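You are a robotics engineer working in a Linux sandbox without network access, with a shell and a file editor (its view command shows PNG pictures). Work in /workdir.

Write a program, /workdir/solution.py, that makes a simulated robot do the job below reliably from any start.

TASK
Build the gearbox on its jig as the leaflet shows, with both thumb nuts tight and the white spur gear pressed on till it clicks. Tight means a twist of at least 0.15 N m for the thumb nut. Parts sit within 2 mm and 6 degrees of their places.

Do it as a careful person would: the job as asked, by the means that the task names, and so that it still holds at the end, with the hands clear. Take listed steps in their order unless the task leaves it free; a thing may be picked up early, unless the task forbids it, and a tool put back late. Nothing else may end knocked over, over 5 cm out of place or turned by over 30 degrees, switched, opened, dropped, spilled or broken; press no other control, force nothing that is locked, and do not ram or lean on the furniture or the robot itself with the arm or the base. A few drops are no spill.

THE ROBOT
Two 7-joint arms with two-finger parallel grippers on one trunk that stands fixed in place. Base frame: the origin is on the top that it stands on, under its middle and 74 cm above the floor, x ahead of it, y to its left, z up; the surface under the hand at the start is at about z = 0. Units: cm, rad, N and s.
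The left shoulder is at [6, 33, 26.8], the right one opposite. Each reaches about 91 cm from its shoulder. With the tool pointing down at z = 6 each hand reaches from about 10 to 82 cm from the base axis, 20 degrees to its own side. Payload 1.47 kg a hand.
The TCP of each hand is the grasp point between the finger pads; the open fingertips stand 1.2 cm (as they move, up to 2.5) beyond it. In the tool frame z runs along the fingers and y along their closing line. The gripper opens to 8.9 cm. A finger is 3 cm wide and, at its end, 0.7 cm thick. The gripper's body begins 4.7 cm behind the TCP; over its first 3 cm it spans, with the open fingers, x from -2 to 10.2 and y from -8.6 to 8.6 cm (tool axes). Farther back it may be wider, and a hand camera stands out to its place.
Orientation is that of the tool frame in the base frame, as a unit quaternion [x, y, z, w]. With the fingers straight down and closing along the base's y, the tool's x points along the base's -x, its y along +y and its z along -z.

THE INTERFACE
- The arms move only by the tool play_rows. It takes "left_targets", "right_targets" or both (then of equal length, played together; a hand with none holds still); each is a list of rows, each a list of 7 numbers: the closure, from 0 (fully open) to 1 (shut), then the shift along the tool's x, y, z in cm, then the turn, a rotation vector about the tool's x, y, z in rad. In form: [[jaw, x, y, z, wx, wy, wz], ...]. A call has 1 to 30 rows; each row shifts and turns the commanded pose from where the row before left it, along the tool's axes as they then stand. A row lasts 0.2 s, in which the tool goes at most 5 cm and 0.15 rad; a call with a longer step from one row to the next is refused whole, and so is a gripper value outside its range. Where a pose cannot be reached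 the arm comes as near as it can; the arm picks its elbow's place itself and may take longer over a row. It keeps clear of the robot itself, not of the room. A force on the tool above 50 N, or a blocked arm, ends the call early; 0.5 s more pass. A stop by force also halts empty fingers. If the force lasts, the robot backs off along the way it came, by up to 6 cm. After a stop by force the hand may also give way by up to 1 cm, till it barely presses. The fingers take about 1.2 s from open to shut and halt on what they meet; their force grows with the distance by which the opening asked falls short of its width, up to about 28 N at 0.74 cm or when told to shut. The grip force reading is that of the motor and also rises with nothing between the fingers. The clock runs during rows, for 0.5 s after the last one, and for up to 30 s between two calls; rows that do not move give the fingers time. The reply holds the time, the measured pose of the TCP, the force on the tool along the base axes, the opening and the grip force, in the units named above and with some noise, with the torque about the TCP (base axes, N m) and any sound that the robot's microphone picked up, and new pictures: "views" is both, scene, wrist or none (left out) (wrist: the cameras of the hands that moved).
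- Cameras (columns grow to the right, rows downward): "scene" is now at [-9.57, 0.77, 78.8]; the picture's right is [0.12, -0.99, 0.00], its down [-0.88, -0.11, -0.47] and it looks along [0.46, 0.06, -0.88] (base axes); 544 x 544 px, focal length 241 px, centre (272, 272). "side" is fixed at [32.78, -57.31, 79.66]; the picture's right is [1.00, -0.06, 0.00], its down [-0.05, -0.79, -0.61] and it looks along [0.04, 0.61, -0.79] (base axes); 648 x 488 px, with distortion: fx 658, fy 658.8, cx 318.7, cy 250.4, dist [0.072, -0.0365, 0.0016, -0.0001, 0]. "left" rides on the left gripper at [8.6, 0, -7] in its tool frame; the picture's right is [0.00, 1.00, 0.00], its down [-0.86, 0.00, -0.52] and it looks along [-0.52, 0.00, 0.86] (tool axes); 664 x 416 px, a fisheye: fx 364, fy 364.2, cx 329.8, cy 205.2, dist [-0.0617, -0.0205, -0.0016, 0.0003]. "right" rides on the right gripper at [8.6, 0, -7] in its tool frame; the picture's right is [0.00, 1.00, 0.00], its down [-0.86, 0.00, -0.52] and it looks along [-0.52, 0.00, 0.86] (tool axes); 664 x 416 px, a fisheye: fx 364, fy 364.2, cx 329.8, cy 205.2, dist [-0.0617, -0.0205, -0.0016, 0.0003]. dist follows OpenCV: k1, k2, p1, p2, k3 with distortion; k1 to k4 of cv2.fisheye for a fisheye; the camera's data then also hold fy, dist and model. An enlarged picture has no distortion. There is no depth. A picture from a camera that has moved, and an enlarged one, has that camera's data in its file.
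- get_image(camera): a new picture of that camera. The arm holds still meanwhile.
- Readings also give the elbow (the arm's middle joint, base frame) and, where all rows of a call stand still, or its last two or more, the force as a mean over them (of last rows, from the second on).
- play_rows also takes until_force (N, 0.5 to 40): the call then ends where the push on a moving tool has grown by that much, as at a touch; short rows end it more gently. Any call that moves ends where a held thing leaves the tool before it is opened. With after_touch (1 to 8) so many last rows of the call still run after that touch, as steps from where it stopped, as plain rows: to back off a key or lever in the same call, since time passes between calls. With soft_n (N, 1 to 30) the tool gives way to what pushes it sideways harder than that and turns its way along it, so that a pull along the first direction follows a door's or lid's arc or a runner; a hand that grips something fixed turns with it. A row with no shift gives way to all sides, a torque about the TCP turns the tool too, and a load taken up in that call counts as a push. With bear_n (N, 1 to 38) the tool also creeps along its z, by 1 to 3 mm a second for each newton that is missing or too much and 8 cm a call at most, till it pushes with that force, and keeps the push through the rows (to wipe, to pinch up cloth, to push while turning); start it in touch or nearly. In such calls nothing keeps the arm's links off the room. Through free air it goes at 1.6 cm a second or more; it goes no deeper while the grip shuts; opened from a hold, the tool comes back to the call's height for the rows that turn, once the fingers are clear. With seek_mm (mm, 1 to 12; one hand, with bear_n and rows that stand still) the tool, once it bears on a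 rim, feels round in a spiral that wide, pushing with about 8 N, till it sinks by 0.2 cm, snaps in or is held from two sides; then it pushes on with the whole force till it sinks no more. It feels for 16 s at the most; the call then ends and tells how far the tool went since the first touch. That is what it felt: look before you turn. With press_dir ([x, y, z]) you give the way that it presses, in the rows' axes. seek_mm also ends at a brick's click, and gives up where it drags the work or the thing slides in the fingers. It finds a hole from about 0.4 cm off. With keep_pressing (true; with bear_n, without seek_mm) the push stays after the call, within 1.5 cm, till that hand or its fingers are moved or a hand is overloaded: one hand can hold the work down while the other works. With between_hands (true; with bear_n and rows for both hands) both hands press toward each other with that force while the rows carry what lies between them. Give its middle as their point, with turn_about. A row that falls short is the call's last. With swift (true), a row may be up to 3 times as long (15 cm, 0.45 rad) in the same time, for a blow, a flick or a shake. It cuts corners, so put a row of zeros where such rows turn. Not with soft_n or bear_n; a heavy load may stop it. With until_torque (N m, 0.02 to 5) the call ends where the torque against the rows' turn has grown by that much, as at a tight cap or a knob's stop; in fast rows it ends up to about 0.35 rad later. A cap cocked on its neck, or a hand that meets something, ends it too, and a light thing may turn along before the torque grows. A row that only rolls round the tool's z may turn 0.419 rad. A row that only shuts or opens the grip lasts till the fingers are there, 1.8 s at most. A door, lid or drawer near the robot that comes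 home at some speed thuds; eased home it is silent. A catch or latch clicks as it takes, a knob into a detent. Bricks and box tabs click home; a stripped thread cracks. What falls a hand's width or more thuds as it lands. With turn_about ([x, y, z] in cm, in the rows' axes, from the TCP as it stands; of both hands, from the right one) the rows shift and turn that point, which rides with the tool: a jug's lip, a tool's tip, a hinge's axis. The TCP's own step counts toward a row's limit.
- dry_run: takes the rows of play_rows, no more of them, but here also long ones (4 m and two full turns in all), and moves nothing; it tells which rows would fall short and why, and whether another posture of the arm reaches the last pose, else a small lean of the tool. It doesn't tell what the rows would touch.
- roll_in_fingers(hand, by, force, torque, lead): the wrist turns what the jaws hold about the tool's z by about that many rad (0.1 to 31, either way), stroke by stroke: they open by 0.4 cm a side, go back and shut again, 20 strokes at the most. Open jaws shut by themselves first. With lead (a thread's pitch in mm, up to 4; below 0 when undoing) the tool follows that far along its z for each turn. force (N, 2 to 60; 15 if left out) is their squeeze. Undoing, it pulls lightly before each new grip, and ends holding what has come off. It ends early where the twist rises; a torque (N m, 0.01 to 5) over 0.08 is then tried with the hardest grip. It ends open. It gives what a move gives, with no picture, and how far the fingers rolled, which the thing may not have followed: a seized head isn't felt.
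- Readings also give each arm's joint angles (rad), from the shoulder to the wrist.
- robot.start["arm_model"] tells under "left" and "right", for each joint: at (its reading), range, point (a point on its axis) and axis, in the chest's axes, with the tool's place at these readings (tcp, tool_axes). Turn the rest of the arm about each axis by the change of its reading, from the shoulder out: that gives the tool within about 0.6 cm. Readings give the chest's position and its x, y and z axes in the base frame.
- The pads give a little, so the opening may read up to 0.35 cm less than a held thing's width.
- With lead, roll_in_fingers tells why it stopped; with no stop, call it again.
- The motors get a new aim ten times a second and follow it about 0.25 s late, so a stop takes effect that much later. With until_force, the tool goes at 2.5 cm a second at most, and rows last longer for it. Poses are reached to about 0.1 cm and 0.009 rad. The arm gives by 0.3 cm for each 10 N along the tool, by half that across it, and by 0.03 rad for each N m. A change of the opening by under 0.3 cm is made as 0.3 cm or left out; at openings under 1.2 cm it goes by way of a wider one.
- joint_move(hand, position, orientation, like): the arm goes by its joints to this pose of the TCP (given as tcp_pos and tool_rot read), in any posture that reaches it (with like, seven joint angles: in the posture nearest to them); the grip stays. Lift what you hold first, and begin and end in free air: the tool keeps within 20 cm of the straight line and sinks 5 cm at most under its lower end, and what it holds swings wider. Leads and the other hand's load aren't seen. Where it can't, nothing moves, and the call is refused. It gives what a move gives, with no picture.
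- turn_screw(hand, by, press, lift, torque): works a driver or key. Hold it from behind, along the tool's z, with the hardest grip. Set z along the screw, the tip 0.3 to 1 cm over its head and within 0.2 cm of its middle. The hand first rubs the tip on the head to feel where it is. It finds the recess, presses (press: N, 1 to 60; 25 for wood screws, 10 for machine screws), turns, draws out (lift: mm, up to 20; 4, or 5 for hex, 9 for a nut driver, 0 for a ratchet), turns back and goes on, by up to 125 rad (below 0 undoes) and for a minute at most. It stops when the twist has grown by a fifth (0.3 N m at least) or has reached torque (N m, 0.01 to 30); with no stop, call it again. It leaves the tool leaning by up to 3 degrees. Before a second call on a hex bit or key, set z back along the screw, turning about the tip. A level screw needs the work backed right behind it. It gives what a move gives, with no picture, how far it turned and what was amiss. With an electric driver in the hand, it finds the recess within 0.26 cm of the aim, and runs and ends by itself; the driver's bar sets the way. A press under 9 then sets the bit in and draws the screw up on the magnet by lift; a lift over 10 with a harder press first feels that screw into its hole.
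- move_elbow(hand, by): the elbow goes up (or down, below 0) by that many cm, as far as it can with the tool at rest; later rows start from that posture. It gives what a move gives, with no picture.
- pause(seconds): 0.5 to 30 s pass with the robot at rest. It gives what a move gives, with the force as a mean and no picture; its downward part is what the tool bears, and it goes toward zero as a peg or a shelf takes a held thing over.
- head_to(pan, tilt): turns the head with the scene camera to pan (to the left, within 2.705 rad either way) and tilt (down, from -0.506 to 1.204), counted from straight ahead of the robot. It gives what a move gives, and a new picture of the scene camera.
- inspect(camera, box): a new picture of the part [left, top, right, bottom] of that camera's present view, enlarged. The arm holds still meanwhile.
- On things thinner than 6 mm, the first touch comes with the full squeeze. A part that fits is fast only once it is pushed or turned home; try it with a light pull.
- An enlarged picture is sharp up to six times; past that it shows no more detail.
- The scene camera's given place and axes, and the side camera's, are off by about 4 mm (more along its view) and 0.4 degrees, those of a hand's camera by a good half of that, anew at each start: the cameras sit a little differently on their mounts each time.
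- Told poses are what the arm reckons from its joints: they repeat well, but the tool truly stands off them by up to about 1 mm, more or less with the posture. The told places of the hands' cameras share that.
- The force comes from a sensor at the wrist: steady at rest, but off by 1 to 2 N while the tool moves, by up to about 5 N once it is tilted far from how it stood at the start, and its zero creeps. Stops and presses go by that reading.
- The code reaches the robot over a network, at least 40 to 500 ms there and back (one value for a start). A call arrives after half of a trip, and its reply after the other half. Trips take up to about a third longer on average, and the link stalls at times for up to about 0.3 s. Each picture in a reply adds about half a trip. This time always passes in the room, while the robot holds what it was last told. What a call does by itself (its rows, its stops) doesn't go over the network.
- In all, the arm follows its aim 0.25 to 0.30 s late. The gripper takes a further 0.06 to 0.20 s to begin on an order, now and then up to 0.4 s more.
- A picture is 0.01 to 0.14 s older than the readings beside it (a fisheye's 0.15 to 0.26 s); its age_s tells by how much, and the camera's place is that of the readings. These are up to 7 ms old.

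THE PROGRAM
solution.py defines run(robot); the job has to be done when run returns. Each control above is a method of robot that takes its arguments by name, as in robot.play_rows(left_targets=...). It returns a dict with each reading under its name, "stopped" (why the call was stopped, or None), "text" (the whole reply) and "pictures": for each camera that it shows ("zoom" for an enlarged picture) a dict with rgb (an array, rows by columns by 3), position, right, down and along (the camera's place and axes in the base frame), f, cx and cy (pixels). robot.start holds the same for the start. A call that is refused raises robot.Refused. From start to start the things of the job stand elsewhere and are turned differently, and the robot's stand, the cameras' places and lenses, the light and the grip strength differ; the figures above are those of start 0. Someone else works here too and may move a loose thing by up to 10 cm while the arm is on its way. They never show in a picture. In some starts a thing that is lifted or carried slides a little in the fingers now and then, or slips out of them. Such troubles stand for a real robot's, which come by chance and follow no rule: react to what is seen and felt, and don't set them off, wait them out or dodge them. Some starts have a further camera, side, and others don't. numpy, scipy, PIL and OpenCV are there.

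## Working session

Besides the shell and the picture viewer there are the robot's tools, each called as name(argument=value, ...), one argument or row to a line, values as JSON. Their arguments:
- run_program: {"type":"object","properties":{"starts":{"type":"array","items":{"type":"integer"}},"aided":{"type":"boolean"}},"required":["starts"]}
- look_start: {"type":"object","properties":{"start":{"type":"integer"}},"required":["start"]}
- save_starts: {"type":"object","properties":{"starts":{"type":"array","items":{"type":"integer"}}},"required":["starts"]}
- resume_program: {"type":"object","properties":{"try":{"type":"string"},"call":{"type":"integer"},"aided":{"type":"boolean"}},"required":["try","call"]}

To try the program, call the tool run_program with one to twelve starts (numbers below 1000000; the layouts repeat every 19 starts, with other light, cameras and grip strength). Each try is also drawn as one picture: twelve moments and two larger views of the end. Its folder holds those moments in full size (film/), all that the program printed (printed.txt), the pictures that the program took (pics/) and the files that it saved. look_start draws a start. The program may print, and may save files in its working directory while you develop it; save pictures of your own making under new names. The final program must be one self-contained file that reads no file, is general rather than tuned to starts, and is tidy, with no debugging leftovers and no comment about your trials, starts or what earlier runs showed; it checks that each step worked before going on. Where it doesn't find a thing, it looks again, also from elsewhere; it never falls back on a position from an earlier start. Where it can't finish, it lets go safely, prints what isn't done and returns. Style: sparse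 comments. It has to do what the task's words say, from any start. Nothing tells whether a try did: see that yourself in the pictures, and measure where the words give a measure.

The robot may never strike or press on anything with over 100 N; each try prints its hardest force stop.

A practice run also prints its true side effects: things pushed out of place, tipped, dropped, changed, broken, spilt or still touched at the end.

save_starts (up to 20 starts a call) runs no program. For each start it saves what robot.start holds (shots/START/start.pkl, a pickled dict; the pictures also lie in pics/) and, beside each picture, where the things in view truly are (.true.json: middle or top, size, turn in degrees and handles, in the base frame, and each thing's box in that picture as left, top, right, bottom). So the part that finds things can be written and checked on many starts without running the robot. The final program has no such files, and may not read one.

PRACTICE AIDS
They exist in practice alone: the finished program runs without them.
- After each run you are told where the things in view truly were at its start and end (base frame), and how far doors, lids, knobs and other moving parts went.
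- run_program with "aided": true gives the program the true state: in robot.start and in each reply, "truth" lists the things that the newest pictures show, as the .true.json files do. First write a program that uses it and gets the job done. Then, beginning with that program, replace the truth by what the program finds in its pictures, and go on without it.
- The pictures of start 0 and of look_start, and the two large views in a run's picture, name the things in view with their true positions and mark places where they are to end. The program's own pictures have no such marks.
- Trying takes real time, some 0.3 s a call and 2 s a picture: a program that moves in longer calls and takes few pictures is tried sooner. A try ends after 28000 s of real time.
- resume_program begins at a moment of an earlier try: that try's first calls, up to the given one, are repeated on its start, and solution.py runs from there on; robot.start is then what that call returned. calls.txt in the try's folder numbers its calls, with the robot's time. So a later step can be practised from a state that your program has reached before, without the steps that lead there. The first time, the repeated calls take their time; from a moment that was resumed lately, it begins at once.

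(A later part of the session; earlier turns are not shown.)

```bash
cd /workdir; wc -l src/*; cat src/a_head.py src/b_kin.py
```

```text
    64 src/a_head.py
   117 src/b_kin.py
    71 src/c_solid.py
   217 src/d_parts.py
   368 src/e_vision.py
   283 src/f_arm.py
   131 src/g_bench.py
   176 src/h_plan.py
   588 src/i_job.py
  2015 total
"""Builds the gearbox on its jig. Lengths are in cm, angles in rad."""
from contextlib import suppress

import cv2
import numpy as np
from scipy import ndimage
from scipy.spatial.transform import Rotation

PI = np.pi
X, Y, Z = np.eye(3)


class Trouble(Exception):
    """A step did not work out."""


def unit(v):
    return v / np.maximum(np.linalg.norm(v, axis=-1, keepdims=True), 1e-9)


def norm(v):
    return np.linalg.norm(v, axis=-1)


def dot(a, b):
    return (a * b).sum(-1)


def wrap(a, period=2 * PI):
    return (a + period / 2) % period - period / 2


def rot(v):
    v = np.asarray(v, float)
    return Rotation.from_rotvec(v.reshape(-1, 3)).as_matrix().reshape(v.shape + (3,))


def rotvec(R):
    return Rotation.from_matrix(R).as_rotvec()


def heading(a):
    return np.stack([np.cos(a), np.sin(a), 0 * a], -1)


def frame(z, x):
    """Axes with the given z, and x as near the given one as can be."""
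    z, x = np.broadcast_arrays(unit(z), x)
    y = unit(np.cross(z, x))
    return np.stack([np.cross(y, z), y, z], -1)


def facing(a):
    """Tool pointing down, with its camera side toward the azimuth a."""
    return frame(-Z, heading(a))


def tilt_of(axis):
    return float(np.arccos(np.clip(axis[2], -1, 1)))


def chain(a, b, n, r):
    """Balls (x, y, z, radius) in a row."""
    return np.c_[np.linspace(a, b, n), np.full(n, r)]


# ---------------------------------------------------------------- the arm's geometry

# Balls round the left arm's links, from its shoulder, with all joints at zero. The right arm mirrors it.
LINKS = [
    (0, np.r_[[[0, 0, -26.8, 6.5], [-7.5, 0, -24, 2.5]], chain([0, 0, -22], [0, 0, -10], 4, 5.1)]),
    (1, chain([0, 0, -5], [0, 0.5, 0], 2, 6.2)),
    (2, np.r_[chain([0, -7, 0], [0, -7, 11], 3, 5.8), chain([0, -3.5, 13], [0, 0, 15], 2, 5.8)]),
    (3, chain([0, 0, 20], [5.25, -0.5, 29.3], 3, 5.8)),
    (4, np.r_[chain([5.25, 6.5, 29.3], [-2.5, 6.5, 41], 3, 5.4), chain([-2.5, 2.5, 43], [-2.5, 0, 46], 2, 5.2)]),
    (5, np.r_[chain([-2.5, 0, 50], [-2.5, 4, 57], 3, 4.8), chain([-2.5, 5, 63.6], [-2.5, -0.5, 63.6], 2, 5.0)]),
    (6, chain([-10.1, 0, 62], [-10.1, 0, 71], 3, 4.8)),
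]


def hand_balls(opening):
    """Balls that enclose the gripper and its camera, in the tool frame."""
    face, tip = opening / 2, fingertip(opening)
    balls = [chain([0, -2.2, -11], [0, 2.2, -11], 2, 4.0), chain([0, -3, -7.2], [0, 3, -7.2], 3, 2.9),
             chain([4.5, 0, -12], [9.2, 0, -8], 3, 2.3), chain([-4.3, 0, -11.5], [-4.3, 0, -8.6], 2, 2.3)]
    for s in (-1, 1):
        for back, out, r, n in [(0.16, 0.35, 0.16, 2), (0.4, 0.35, 0.42, 4), (1.2, 0.4, 0.5, 4), (2.1, 0.45, 0.58, 3),
                                (3.1, 0.6, 0.7, 3), (4.4, 1.2, 1.2, 2), (6.1, 2.4, 1.5, 2)]:
            edge = max(1.55 - r, 0.4)
            balls.append(chain([-edge, s * (face + out), tip - back], [edge, s * (face + out), tip - back], n, r))
        balls.append([[0, s * (face + 6.2) / 2, -6.4, 2.0]])
    return np.vstack(balls)


def fingertip(opening):
    """How far the fingertips stand beyond the TCP."""
    return float(np.sqrt(5.5 ** 2 - (opening / 2 - 0.9) ** 2) - 2.98)


class Kinematics:
    def __init__(self, model, chest):
        self.limits = np.array(model['range'])
        self.point, self.axis = np.array(model['point']) + chest, unit(np.array(model['axis']))
        self.tcp = np.array(model['tcp']) + chest
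        self.tool = Rotation.from_matrix(np.array(model['tool_axes']).T).as_matrix()
        R, t = self.links(-np.array(model['at']))
        self.point = np.einsum('kij,kj->ki', R[:7], self.point) + t[:7]
        self.axis = np.einsum('kij,kj->ki', R[:7], self.axis)
        self.tcp, self.tool = R[7] @ self.tcp + t[7], R[7] @ self.tool
        self.shoulder = self.point[1]
        self.owner = np.concatenate([[k] * len(b) for k, b in LINKS])
        self.balls = np.vstack([b for _, b in LINKS]) * [1, np.sign(self.shoulder[1]), 1, 1] + np.r_[self.shoulder, 0]

    def links(self, q):
        """Rotation and shift of each link, for any array of postures."""
        turns = rot(self.axis * q[..., None])
        R, t = [np.broadcast_to(np.eye(3), q.shape[:-1] + (3, 3))], [np.zeros(q.shape[:-1] + (3,))]
        for k in range(7):
            R.append(R[k] @ turns[..., k, :, :])
            t.append(t[k] + (R[k] - R[k + 1]) @ self.point[k])
        return np.stack(R, -3), np.stack(t, -2)

    def pose(self, q):
        R, t = self.links(q)
        return R[..., 7, :, :] @ self.tcp + t[..., 7, :], R[..., 7, :, :] @ self.tool

    def body(self, q, hand):
        """Middles and radii of the links' balls, followed by the hand's."""
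        R, t = self.links(q)
        arm = np.einsum('...kij,kj->...ki', R[..., self.owner, :, :], self.balls[:, :3]) + t[..., self.owner, :]
        local = hand[:, :3] @ self.tool.T + self.tcp
        tool = np.einsum('...ij,kj->...ki', R[..., 7, :, :], local) + t[..., 7:, :]
        return np.concatenate([arm, tool], -2), np.r_[self.balls[:, 3], hand[:, 3]]

    def postures(self, p, R):
        """All postures that reach a pose with the wrist bent the usual way, in steps of the last joint."""
        a = self.axis
        q7 = np.tile(np.linspace(-2.95, 2.95, 119), 2)
        branch = np.repeat([1, -1], 119)[:, None]
        R6 = R @ self.tool.T @ rot(-q7[:, None] * a[6])
        reach = p + R6 @ (self.point[5] - self.tcp) - self.shoulder
        upper, fore = self.point[3] - self.shoulder, self.point[5] - self.point[3]
        c, s = upper @ fore, upper @ np.cross(a[3], fore)
        bend = (dot(reach, reach) - upper @ upper - fore @ fore) / 2 / np.hypot(c, s)
        q4 = np.arctan2(s, c) + np.arccos(np.clip(bend, -1, 1))
        R4 = rot(q4[:, None] * a[3])
        home, a5, a6 = unit(upper + R4 @ fore), R4 @ a[4], R6 @ a[5]
        across = unit(reach) - dot(unit(reach), a6)[:, None] * a6
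        k = (dot(home, a5) / np.maximum(norm(across), 1e-6))[:, None]
        forearm = k * unit(across) + branch * np.sqrt(np.clip(1 - k * k, 0, 1)) * np.cross(a6, unit(across))
        R3 = frame(reach, forearm) @ frame(home, a5).swapaxes(1, 2)
        q1, q2 = np.arctan2(R3[:, 1, 2], R3[:, 0, 2]), np.arccos(np.clip(R3[:, 2, 2], -1, 1))
        q3 = np.arctan2(R3[:, 2, 1], -R3[:, 2, 0])
        wrist = (R3 @ R4).swapaxes(1, 2) @ R6
        m, n = wrist @ a[5], a[4] @ wrist
        q5 = np.arctan2(m @ np.cross(a[4], a[5]), m @ a[5])
        q6 = -np.arctan2(n @ np.cross(a[5], a[4]), n @ a[4])
        sense = np.sign([a[0, 2], a[1, 1], a[2, 2], 1, 1, 1, 1])
        real = (np.abs(bend) < 0.995) & (np.abs(k[:, 0]) < 1)
        q = np.vstack([np.stack([wrap(q1 + f), g * q2, wrap(q3 + f), q4, q5, q6, q7], 1)[real] * sense
                       for f, g in ((0, 1), (PI, -1))])
        return q[(self.room(q) > 0.06) & (q[:, 5] > 0.15)]

    def room(self, q):
        return np.minimum(q - self.limits[:, 0], self.limits[:, 1] - q).min(-1)

    def follow(self, q, p, R):
        """The postures that the arm slides into from q on its way to a pose, and which of them arrive."""
        q = q.copy()
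        for _ in range(12):
            L, t = self.links(q)
            at = L[:, 7] @ self.tcp + t[:, 7]
            miss = np.c_[(p - at) / 30, rotvec(R @ (L[:, 7] @ self.tool).swapaxes(1, 2))]
            if np.abs(miss).max() < 1e-3:
                break
            axes = np.einsum('nkij,kj->nki', L[:, :7], self.axis)
            points = np.einsum('nkij,kj->nki', L[:, :7], self.point) + t[:, :7]
            J = np.concatenate([np.cross(axes, at[:, None] - points) / 30, axes], 2)
            step = (J @ np.linalg.solve(J.swapaxes(1, 2) @ J + 1e-4 * np.eye(6), miss[..., None]))[..., 0]
            q += step / np.maximum(1, np.abs(step).max(1, keepdims=True) / 0.2)
        return q, (np.abs(miss).max(1) < 3e-3) & (self.room(q) > 0.03)
```

```bash
cd /workdir; cat src/f_arm.py src/g_bench.py
```

```text
# ---------------------------------------------------------------- moving an arm

FULL_OPENING = 8.88
CAMERA_PLACE = np.array([8.58, 0, -7.0])
CAMERA_AXES = frame(np.array([-0.517, 0, 0.856]), Y)
TRAVEL_HEIGHT = 6.8
JOINT_WEIGHT = np.array([1, 1.2, 0.7, 0.8, 0.5, 0.5, 0.25])


class Lost(Trouble):
    """The held part has left the fingers."""

    def __init__(self, thing):
        super().__init__('the %s slipped out' % thing.kind.name)
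        self.thing = thing


def centred(held, height):
    """A part in the tool frame, once the fingers have closed on it at some height on its axis."""
    R = frame(held.axis * [1, 0, 1], held.R[:, 0] if held.kind.round else held.R[:, 0] * Y)
    return Thing(held.kind, (held.p + height * held.axis) * [1, 0, 1] - height * R[:, 2], R)


class Arm:
    def __init__(self, robot, side, world):
        self.robot, self.side, self.world = robot, side, world
        self.kin = Kinematics(robot.start['arm_model'][side], np.array(robot.start['chest position']))
        self.lens = robot.start['pictures'][side]
        self.mount = np.zeros(6)
        self.jig = self.held = self.taken = self.hold = None
        self.stowed = False
        self.refused = []
        self.random = np.random.default_rng(1)
        self.read(robot.start)
        self.jaw = float(np.clip(1 - self.opening / FULL_OPENING, 0, 1))
        self.resync()
        self.parked = np.array([0, -0.9, 0, 1.45, 0, 2.0, 0])
        owner = np.r_[self.kin.owner, [7] * len(hand_balls(0))]
        self.pairs = np.nonzero((owner[:, None] + 3 <= owner) & (owner > 4))

    def read(self, reply):
        self.reply = reply
        self.p = np.array(reply[self.side + '_tcp_pos'])
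        self.R = Rotation.from_quat(reply[self.side + '_tool_rot']).as_matrix()
        self.q = np.array(reply[self.side + '_joint angles'])
        self.force = np.array(reply[self.side + '_contact_force'])
        self.opening = reply[self.side + '_grip_width']

    def resync(self):
        self.aim, self.aim_R = self.p.copy(), self.R.copy()

    def hand(self, opening=None):
        balls = hand_balls(self.opening if opening is None else opening)
        return balls if self.held is None else np.r_[balls, self.held.balls()]

    def balls(self):
        return self.kin.body(self.q, self.hand())

    def kept_clear(self):
        """The balls that the other arm must avoid. Only one arm works at a time; the other one is parked first."""
        return self.kin.body(self.parked if self.stowed else self.q, hand_balls(FULL_OPENING))

    def clearance(self, Q, hand, solids, hand_too=True):
        """How much room each posture has to spare. In free air the hand needs more than at work."""
        C, r = self.kin.body(Q, hand)
        links, base = len(self.kin.owner), int((self.kin.owner < 2).sum())
        end = len(r) if hand_too else links
        margin = np.where(np.arange(len(r)) < links, 1.3, np.maximum(1.0, 0.3 * r))
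        room = (distance(C[:, base:end], solids) - (r + margin)[base:end]).min(1)
        if hand_too:
            room = np.minimum(room, (C[:, links:, 2] - r[links:]).min(1) - TRAVEL_HEIGHT)
        i, j = self.pairs
        room = np.minimum(room, (norm(C[:, i] - C[:, j]) - r[i] - r[j]).min(1) - 1.1)
        other, ro = self.other.kept_clear()
        other, ro = other[ro > 1.4], ro[ro > 1.4]
        apart = np.sqrt(np.maximum(dot(C, C)[:, base:, None] + dot(other, other) - 2 * C[:, base:] @ other.T, 0))
        return np.minimum(room, (apart - ro - r[base:, None]).min((1, 2)) - (1.8 if hand_too else 1.0))

    def posture(self, p, R, hand, solids, then=(), start=None):
        """The cost and the best posture at a pose in free air, from which the poses in `then` can be reached too."""
        start = self.q if start is None else start
        near, arrives = self.kin.follow(start[None], p, R)
        Q = np.r_[near[arrives & (near[:, 5] > 0.15)], self.kin.postures(p, R)]
        cost = (0.5 * norm((Q - start) * JOINT_WEIGHT) + 0.2 * Q[:, 2] ** 2 + 0.12 * Q[:, 4] ** 2
                + 3 * np.maximum(0.35 - self.kin.room(Q), 0) + 3 * np.maximum(0.35 - Q[:, 5], 0))
        for q in self.refused:
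            cost += 6 * np.exp(-norm(Q - q) ** 2 / 0.3)
        order = np.argsort(cost)
        for some in (order[:12:2], order[12::3]):
            if not len(some):
                continue
            room, low = self.clearance(Q[some], hand, solids), Q[some]
            for pose in then:
                low, arrives = self.kin.follow(low, *pose)
                room = np.minimum(room, np.where(arrives, self.clearance(low, hand, solids, False), -9))
            total = np.where(room > 0, cost[some] + 0.25 * np.maximum(2 - room, 0), np.inf)
            if np.isfinite(total.min()):
                return total.min(), Q[some][total.argmin()]
        return np.inf, None

    def route(self, goal, direct=True):
        """Postures between which the joints can go straight, ending at the goal."""
        hand, solids = self.hand(), self.world.solids()
        least = min(0, *self.clearance(np.array([self.q, goal]), hand, solids)) - 0.1

        def free(a, b):
            n = int(norm((a - b) * JOINT_WEIGHT) / 0.035) + 3
            return all(self.clearance(Q, hand, solids).min() >= least for Q in (np.linspace(a, b, 6), np.linspace(a, b, n)))

        if direct and free(self.q, goal):
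            return [goal]
        ends = []
        for q in (self.q, goal):
            p, R = self.kin.pose(q)
            raised = [self.kin.follow(q[None], p + up * Z, R) for up in (3, 8, 16, 26)]
            ends.append([[q]] + [[q, r[0]] for r, arrives in raised if arrives[0] and free(q, r[0])])
        for n in range(400):
            for tree in ends:
                branch = tree[self.random.integers(len(tree))]
                toward = self.parked if n % 3 == 0 else (self.q + goal) / 2
                q = branch[-1] + self.random.random() * (toward - branch[-1]) + self.random.normal(0, 0.1 + n / 500, 7)
                if n and self.kin.room(q) > 0.1 and free(branch[-1], q):
                    tree.append(branch + [q])
            pairs = [(a, b) for a in ends[0] for b in ends[1] if n == 0 or a is ends[0][-1] or b is ends[1][-1]]
            paths = [a + b[::-1] for a, b in pairs if len(a + b) > 2]
            paths.sort(key=lambda path: norm(np.diff(path, axis=0) * JOINT_WEIGHT).sum())
            for path in paths[:25 if n == 0 else 2]:
                if all(free(a, b) for a, b in zip(path, path[1:])):
                    return path[1:]
        raise Trouble('no free way for the %s arm' % self.side)

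    def hop(self, goal, splits=4):
        """Goes straight by the joints, in shorter moves where a long one won't do. False if the arm does not get there."""
        p, R = self.kin.pose(goal)
        way = self.kin.pose(np.linspace(self.q, goal, 9))[0]
        if (norm(way - np.linspace(way[0], way[-1], 9)).max() < 10 and way[:, 2].min() > min(way[0, 2], p[2]) - 3
                and self.q[1] - goal[1] < 0.35):
            with suppress(self.robot.Refused):
                reply = self.robot.joint_move(hand=self.side, position=p.tolist(), like=goal.tolist(),
                                              orientation=Rotation.from_matrix(R).as_quat().tolist())
                self.aim, self.aim_R = p, R
                self.after(reply)
                if reply['stopped']:
                    raise Trouble('the %s arm was stopped: %s' % (self.side, reply['stopped']))
                return np.abs(self.q - goal).max() < 0.5
        return splits > 0 and self.hop((self.q + goal) / 2, splits - 1) and self.hop(goal, splits - 1)

    def travel(self, goal):
        if not any(all(self.hop(q) for q in self.route(goal, direct)) for direct in (True, False, False)):
            self.refused.append(goal)
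            raise Trouble('the %s arm refuses a posture' % self.side)

    def park(self):
        if norm(self.q - self.parked) > 0.2:
            self.travel(self.parked)

    def after(self, reply):
        self.read(reply)
        if reply['stopped'] or 'out of reach' in reply['text']:
            self.aim = self.p.copy()
            if 'lies on the row' not in reply['text']:
                self.resync()
        if self.held is not None and self.jaw == 1:
            if reply['stopped']:
                self.read(self.robot.pause(seconds=0.6))
            if self.opening < 2 * HOLDS[self.held.kind][self.hold][0] - 0.55:
                raise Lost(self.held.carried(self.p, self.R))

    def rows_to(self, stages, R):
        """Rows that go straight from place to place, each stage at its own pace, and turn to R in the first."""
        rows, at, axes = [], self.aim, self.aim_R
        for p, step in stages:
            turn = rotvec(axes.T @ R)
            n = int(max(norm(p - at) / step, norm(turn) / 0.1)) + 1
            rows += [[self.jaw, *((p - at) @ axes @ rot(turn * k / n) / n).tolist(), *(turn / n).tolist()] for k in range(n)]
            at, axes = p, R
        return rows

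    def play(self, rows, **options):
        for first in range(0, len(rows), 30):
            reply = self.robot.play_rows(**{self.side + '_targets': rows[first:first + 30]}, **options)
            for row in rows[first:first + 30]:
                self.aim, self.aim_R = self.aim + self.aim_R @ row[1:4], self.aim_R @ rot(row[4:])
            self.after(reply)
            if reply['stopped']:
                break
        return reply

    def line(self, p, R=None, step=3.0, **options):
        return self.play(self.rows_to([(p, step)], self.aim_R if R is None else R), **options)

    def rise(self, least=0.0):
        self.line(above(self, self.hand(), self.aim, self.aim_R, least), step=1.5)

    def grip(self, opening):
        jaw = float(np.clip(1 - opening / FULL_OPENING, 0, 1))
        if jaw != self.jaw:
            self.jaw = jaw
            self.play(self.still(1))

    def release(self):
        self.held = None
        self.grip(self.opening + 1.0)

    def bear(self, force):
        """Pushes down for a while, giving way sideways, and eases off again."""
        reply = self.push(force, self.still(12), soft_n=2)
        self.push(1.5, self.still(6))
        return reply

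    def still(self, n):
        return [[self.jaw, 0, 0, 0, 0, 0, 0]] * n

    def push(self, force, rows, **options):
        reply = self.play(rows, bear_n=force, press_dir=(-Z @ self.aim_R).tolist(), **options)
        self.resync()
        return reply

    def jiggle(self, held, angle):
        """Twists a held part to and fro about its axis under a light push."""
        rows = [[self.jaw, 0, 0, 0, *(s * angle / 3 * held.axis).tolist()] for s in [0] * 3 + [1] * 3 + [-1] * 6 + [1] * 3 + [0] * 3]
        self.push(4, rows, soft_n=2, turn_about=held.middle.tolist())

    def roll(self, angle, torque, lead):
        reply = self.robot.roll_in_fingers(hand=self.side, by=angle, force=15, torque=torque, lead=lead)
        self.read(reply)
        self.resync()
        self.jaw = 1 - self.opening / FULL_OPENING
        return reply

    def camera(self, p, R):
        return p + R @ (CAMERA_PLACE + self.mount[:3]), R @ rot(self.mount[3:]) @ CAMERA_AXES

    def look(self, point, half):
        """An enlarged picture round a point, from where the hand is."""
        eye, axes = self.camera(self.p, self.R)
        v = (point - eye) @ axes + 1e-6
        ring = unit(v) + np.tan(np.arcsin(min(half / norm(v), 0.8))) * heading(np.arange(8) * PI / 4) @ frame(v, X).T
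        angle = np.arctan2(norm(ring[:, :2]), ring[:, 2])
        angle *= 1 + sum(k * angle ** (2 * i + 2) for i, k in enumerate(self.lens['dist']))
        uv = self.lens['f'] * angle[:, None] * unit(ring[:, :2]) + [self.lens['cx'], self.lens['cy']]
        size = np.array(self.lens['rgb'].shape[1::-1])
        box = np.r_[np.clip(uv.min(0), 0, size - 60), np.clip(uv.max(0), 60, size)]
        picture = self.robot.inspect(camera=self.side, box=[int(b) for b in box])['pictures']['zoom']
        view = View(picture, self)
        (own, radii), (other, other_radii) = self.balls(), self.other.balls()
        keep = (norm(own - view.eye) > 6) & ((radii > 4.5) | (radii < 1.6)) & (np.arange(len(radii)) < len(self.kin.owner) + len(hand_balls(0)))
        view.blockers = np.r_[own[keep], other], np.r_[radii[keep], other_radii]
        return view

    def choose(self, options, hand, start=None, enough=5):
        """The cheapest of the options (cost, p, R, later poses), as (cost, posture, option)."""
        solids, best = self.world.solids(), (np.inf, None, None)
        now = self.R if start is None else self.kin.pose(start)[1]
        margin = hand[:, 3] + np.maximum(1.0, 0.3 * hand[:, 3])
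        for option in sorted(options, key=lambda o: o[0] + 0.1 * norm(o[2][:, 0] - now[:, 0])):
            extra, p, R, then = option[:4]
            if enough <= 0 or extra > best[0]:
                break
            if (distance(hand[:, :3] @ R.T + p, solids) < margin).any():
                continue
            cost, q = self.posture(p, R, hand, solids, then, start)
            enough -= q is not None
            if cost + extra < best[0]:
                best = (cost + extra, q, option)
        return best

    def vantage(self, point, reach=19.0, unlike=()):
        """A posture from which the camera sees a point, from another side than the places in `unlike`."""
        solids, options = self.world.solids(), []
        blockers = [np.concatenate(v) for v in zip(self.other.kept_clear(), (b[:8] for b in self.balls()))]
        for a in np.arange(24) * PI / 12:
            for lean, slant, far, cost in [(0, 0.55, 1, 0), (0, 0.35, 1.1, 0.15), (0, 0.8, 1.1, 0.3), (0.35, 0.8, 1.15, 0.6),
                                           (-0.4, 0.3, 1.3, 0.6), (0, 0.5, 1.45, 0.7), (0.6, 0.85, 1.5, 1.0), (-0.9, 0.25, 1.6, 1.2)]:
                eye = point + far * reach * (np.cos(slant) * Z + np.sin(slant) * heading(a))
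                R = facing(a) @ rot(-lean * Y)
                cost += sum(3 * max(0, 0.55 - norm(unit(eye - point) - unit(e - point))) for e in unlike)
                sight = point + unit(eye - point) * 4 + np.array([[0, 0, 0], [1.5, 0, 0], [-1.5, 0, 0], [0, 1.5, 0], [0, -1.5, 0]])
                cost += 4 * (hidden(sight, eye, solids) | behind_balls(sight, eye, *blockers)).mean()
                options.append((cost, eye - R @ CAMERA_PLACE, R, ()))
        return self.choose(options, self.hand())


# ---------------------------------------------------------------- what is on the bench

KIT = {BLOCK: 1, BOARD: 1, PLATE: 1, IDLER: 1, OUTPUT: 1, SPUR: 1, BEARING: 6, NUT: 2, INPUT: 1}
# Scores from which a thing counts as possibly and as surely seen from afar, and as seen from close by.
MAYBE = {BLOCK: 1.0, BOARD: 1.0, PLATE: 0.7, IDLER: 0.3, OUTPUT: 0.25, SPUR: 0.6, BEARING: 0.6, NUT: 0.8, INPUT: 0.5}
SURELY = {BLOCK: 0, BOARD: 0, PLATE: 1.0, IDLER: 0.55, OUTPUT: 0.5, SPUR: 0.78, BEARING: 0.95, NUT: 1.05, INPUT: 0.66}
CLOSE = {PLATE: 0.6, IDLER: 0.5, OUTPUT: 0.5, SPUR: 0.56, BEARING: 0.58, NUT: 0.66, INPUT: 0.47}
EXAMINED = 2.0


def solids_of(things):
    return np.vstack([NOTHING] + [t.solids() for t in things])


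class Bench:
    def __init__(self):
        self.room, self.leaflets, self.jig, self.built = [], [], None, []
        self.leads = {kind: [] for kind in KIT}
        self.mistaken = []
        self.spots = self.unseen = None

    def fixed(self):
        return np.vstack([MAST, KEEP_OUT, BENCH, *self.room, solids_of(self.leaflets), solids_of([self.jig] if self.jig else [])])

    def solids(self):
        return np.r_[HEAD, self.fixed(), solids_of(self.built)]

    def cover(self):
        return np.r_[MAST, solids_of([self.jig] + self.built)]

    def plausible(self, thing):
        """Whether a loose part can be where it seems to be."""
        balls = thing.balls()
        return (np.median(distance(balls[:, :3], np.r_[BENCH, self.cover()]) - balls[:, 3]) > -0.3
                and all(t.kind is not thing.kind or norm(t.middle - thing.middle) > 1 for t in self.built))

    def wanted(self, kind):
        return KIT[kind] - sum(t.kind is kind for t in self.built)

    def loose(self):
        return [t for kind, leads in self.leads.items() for t in leads[:self.wanted(kind)]]

    def parts(self, but=None):
        """The loose parts of the gearbox that were surely seen."""
        return [t for t in self.loose() if t is not but and t.kind in CLOSE and t.score > SURELY[t.kind]]

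    def missing(self):
        return [kind for kind, leads in self.leads.items()
                if SURELY[kind] and sum(t.score > SURELY[kind] for t in leads) < self.wanted(kind)]

    def clutter(self, near, reach, but=None, margin=0.0):
        """The solids within reach of a point."""
        solids = np.r_[self.solids(), grown(solids_of(t for t in self.loose() if t is not but), margin)]
        return solids[[distance(near, s[None]) < reach for s in solids]]

    def support(self, near, reach):
        """The highest place at which a thing may lie near a point."""
        tops = [t.solids()[:2, [2, 5]].sum(1).max() for t in [self.jig] + self.built
                if distance(near * [1, 1, 0] + Z, t.solids()) < reach + 5 * (t is not self.jig)]
        return max(tops + [1.5])

    def forget(self, lead):
        self.leads[lead.kind] = [t for t in self.leads[lead.kind] if t is not lead]

    def remember(self, thing):
        """Notes a thing seen from close by, in place of what was guessed of it."""
        known = thing.levelled().shifted(0)
        known.score = EXAMINED
        self.leads[thing.kind] = [known] + [t for t in self.leads[thing.kind] if norm(t.middle - thing.middle) > 1.9]
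        return known

    def set_out(self, jig):
        """Marks out the work area: the jig is screwed to the bench, in a corner of the room."""
        self.jig = jig
        self.room = [wall(jig.p + 57.5 * Y, -Y), wall(jig.p + 44 * X, -X)]
        spots = jig.p * [1, 1, 0] + [[x, y, 0.6] for x in np.arange(-32.0, 37, 2) for y in np.arange(-42.0, 43, 2)]
        self.spots = spots[distance(spots, np.r_[MAST, BASES]) > 0.8]
        self.unseen = np.ones(len(self.spots), bool)

    def rest(self, thing, eye):
        """Slides a thing along the line of sight to where it lies on what is there."""
        below = [self.jig] + self.built + [t for t in self.loose() if not t.kind.round and t.kind is not thing.kind]
        solids, ray = np.r_[BENCH, solids_of(below)], (eye - thing.middle) / (eye - thing.middle)[2]
        low = thing.shifted((thing.kind.depth(thing.R) - thing.middle[2]) * ray)
        balls = low.balls()
        for up in np.arange(0, 7 if thing.kind.round else 1.5, 0.1) if thing.kind not in (BLOCK, BOARD) else ():
            if (distance(balls[:, :3] + up * ray, solids) - balls[:, 3]).min() > -0.25:
                return low.shifted((up + 0.2 * (up > 0)) * ray)
        return low

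    def absorb(self, view, any_way_up):
        """Renews the leads in all that an overhead picture shows."""
        cover = np.r_[MAST, solids_of(self.leaflets)]

        def shown(points):
            u, v = np.clip(view.project(points).astype(int), 0, view.size - 1).T
            return view.sees(points, cover) & view.covered[v, u]

        for kind, old in self.leads.items():
            if not self.wanted(kind):
                self.leads[kind] = []
                continue
            known = [t for t in self.built + self.mistaken if t.kind is kind]
            known += [Thing(PLATE, self.jig.p + 2 * Z + y * Y) for y in (-2, 0, 2) if kind is PLATE]
            new = []
            for upset in (False, True):
                new += [self.rest(t.levelled(), view.eye) for t in scout(kind, view, cover, self.loose(), upset)
                        if t.score > MAYBE[kind] and not any(view.lines_up(t, k, 1.3 if kind.round else 2.5) for k in known)]
                kept = [t for t in old if not shown(t.middle + 0.5 * kind.size * heading(np.arange(6.0))).all()
                        or t.score == EXAMINED and any(view.lines_up(t, n, 0.5) for n in new)]
                self.leads[kind] = []
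                for thing in sorted(kept + new, key=lambda t: -t.score):
                    if not any(view.lines_up(thing, t, 1.5) for t in self.leads[kind]):
                        self.leads[kind].append(thing)
                if not any_way_up or kind not in self.missing():
                    break
        self.unseen &= ~shown(self.spots) & ~hidden(self.spots, np.array([0, self.jig.p[1], 80]), solids_of(self.leaflets))

    def over(self, thing, within):
        """Loose parts that the thing would meet if it were lifted."""
        balls = np.vstack([thing.balls() + [0, 0, up, 0] for up in np.arange(0.5, 6, 0.5)])
        return [t for t in self.parts(thing) if (distance(balls[:, :3], t.solids()) - balls[:, 3]).min() < within]

    def free_spots(self, near):
        """Bare places on the bench, the handiest first."""
        spots = self.spots[~self.unseen & (np.abs(self.spots - self.jig.p) < [20, 26, 9]).all(1)]
        room = distance(spots, np.r_[MAST, BASES, solids_of([self.jig] + self.leaflets + self.loose())])
        cost = 0.04 * norm(spots - near) - np.minimum(room, 7) + 0.4 * np.maximum(14 - distance(spots, np.r_[MAST, BASES]), 0)
        return spots[np.argsort(cost)[:12]] * [1, 1, 0]
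```

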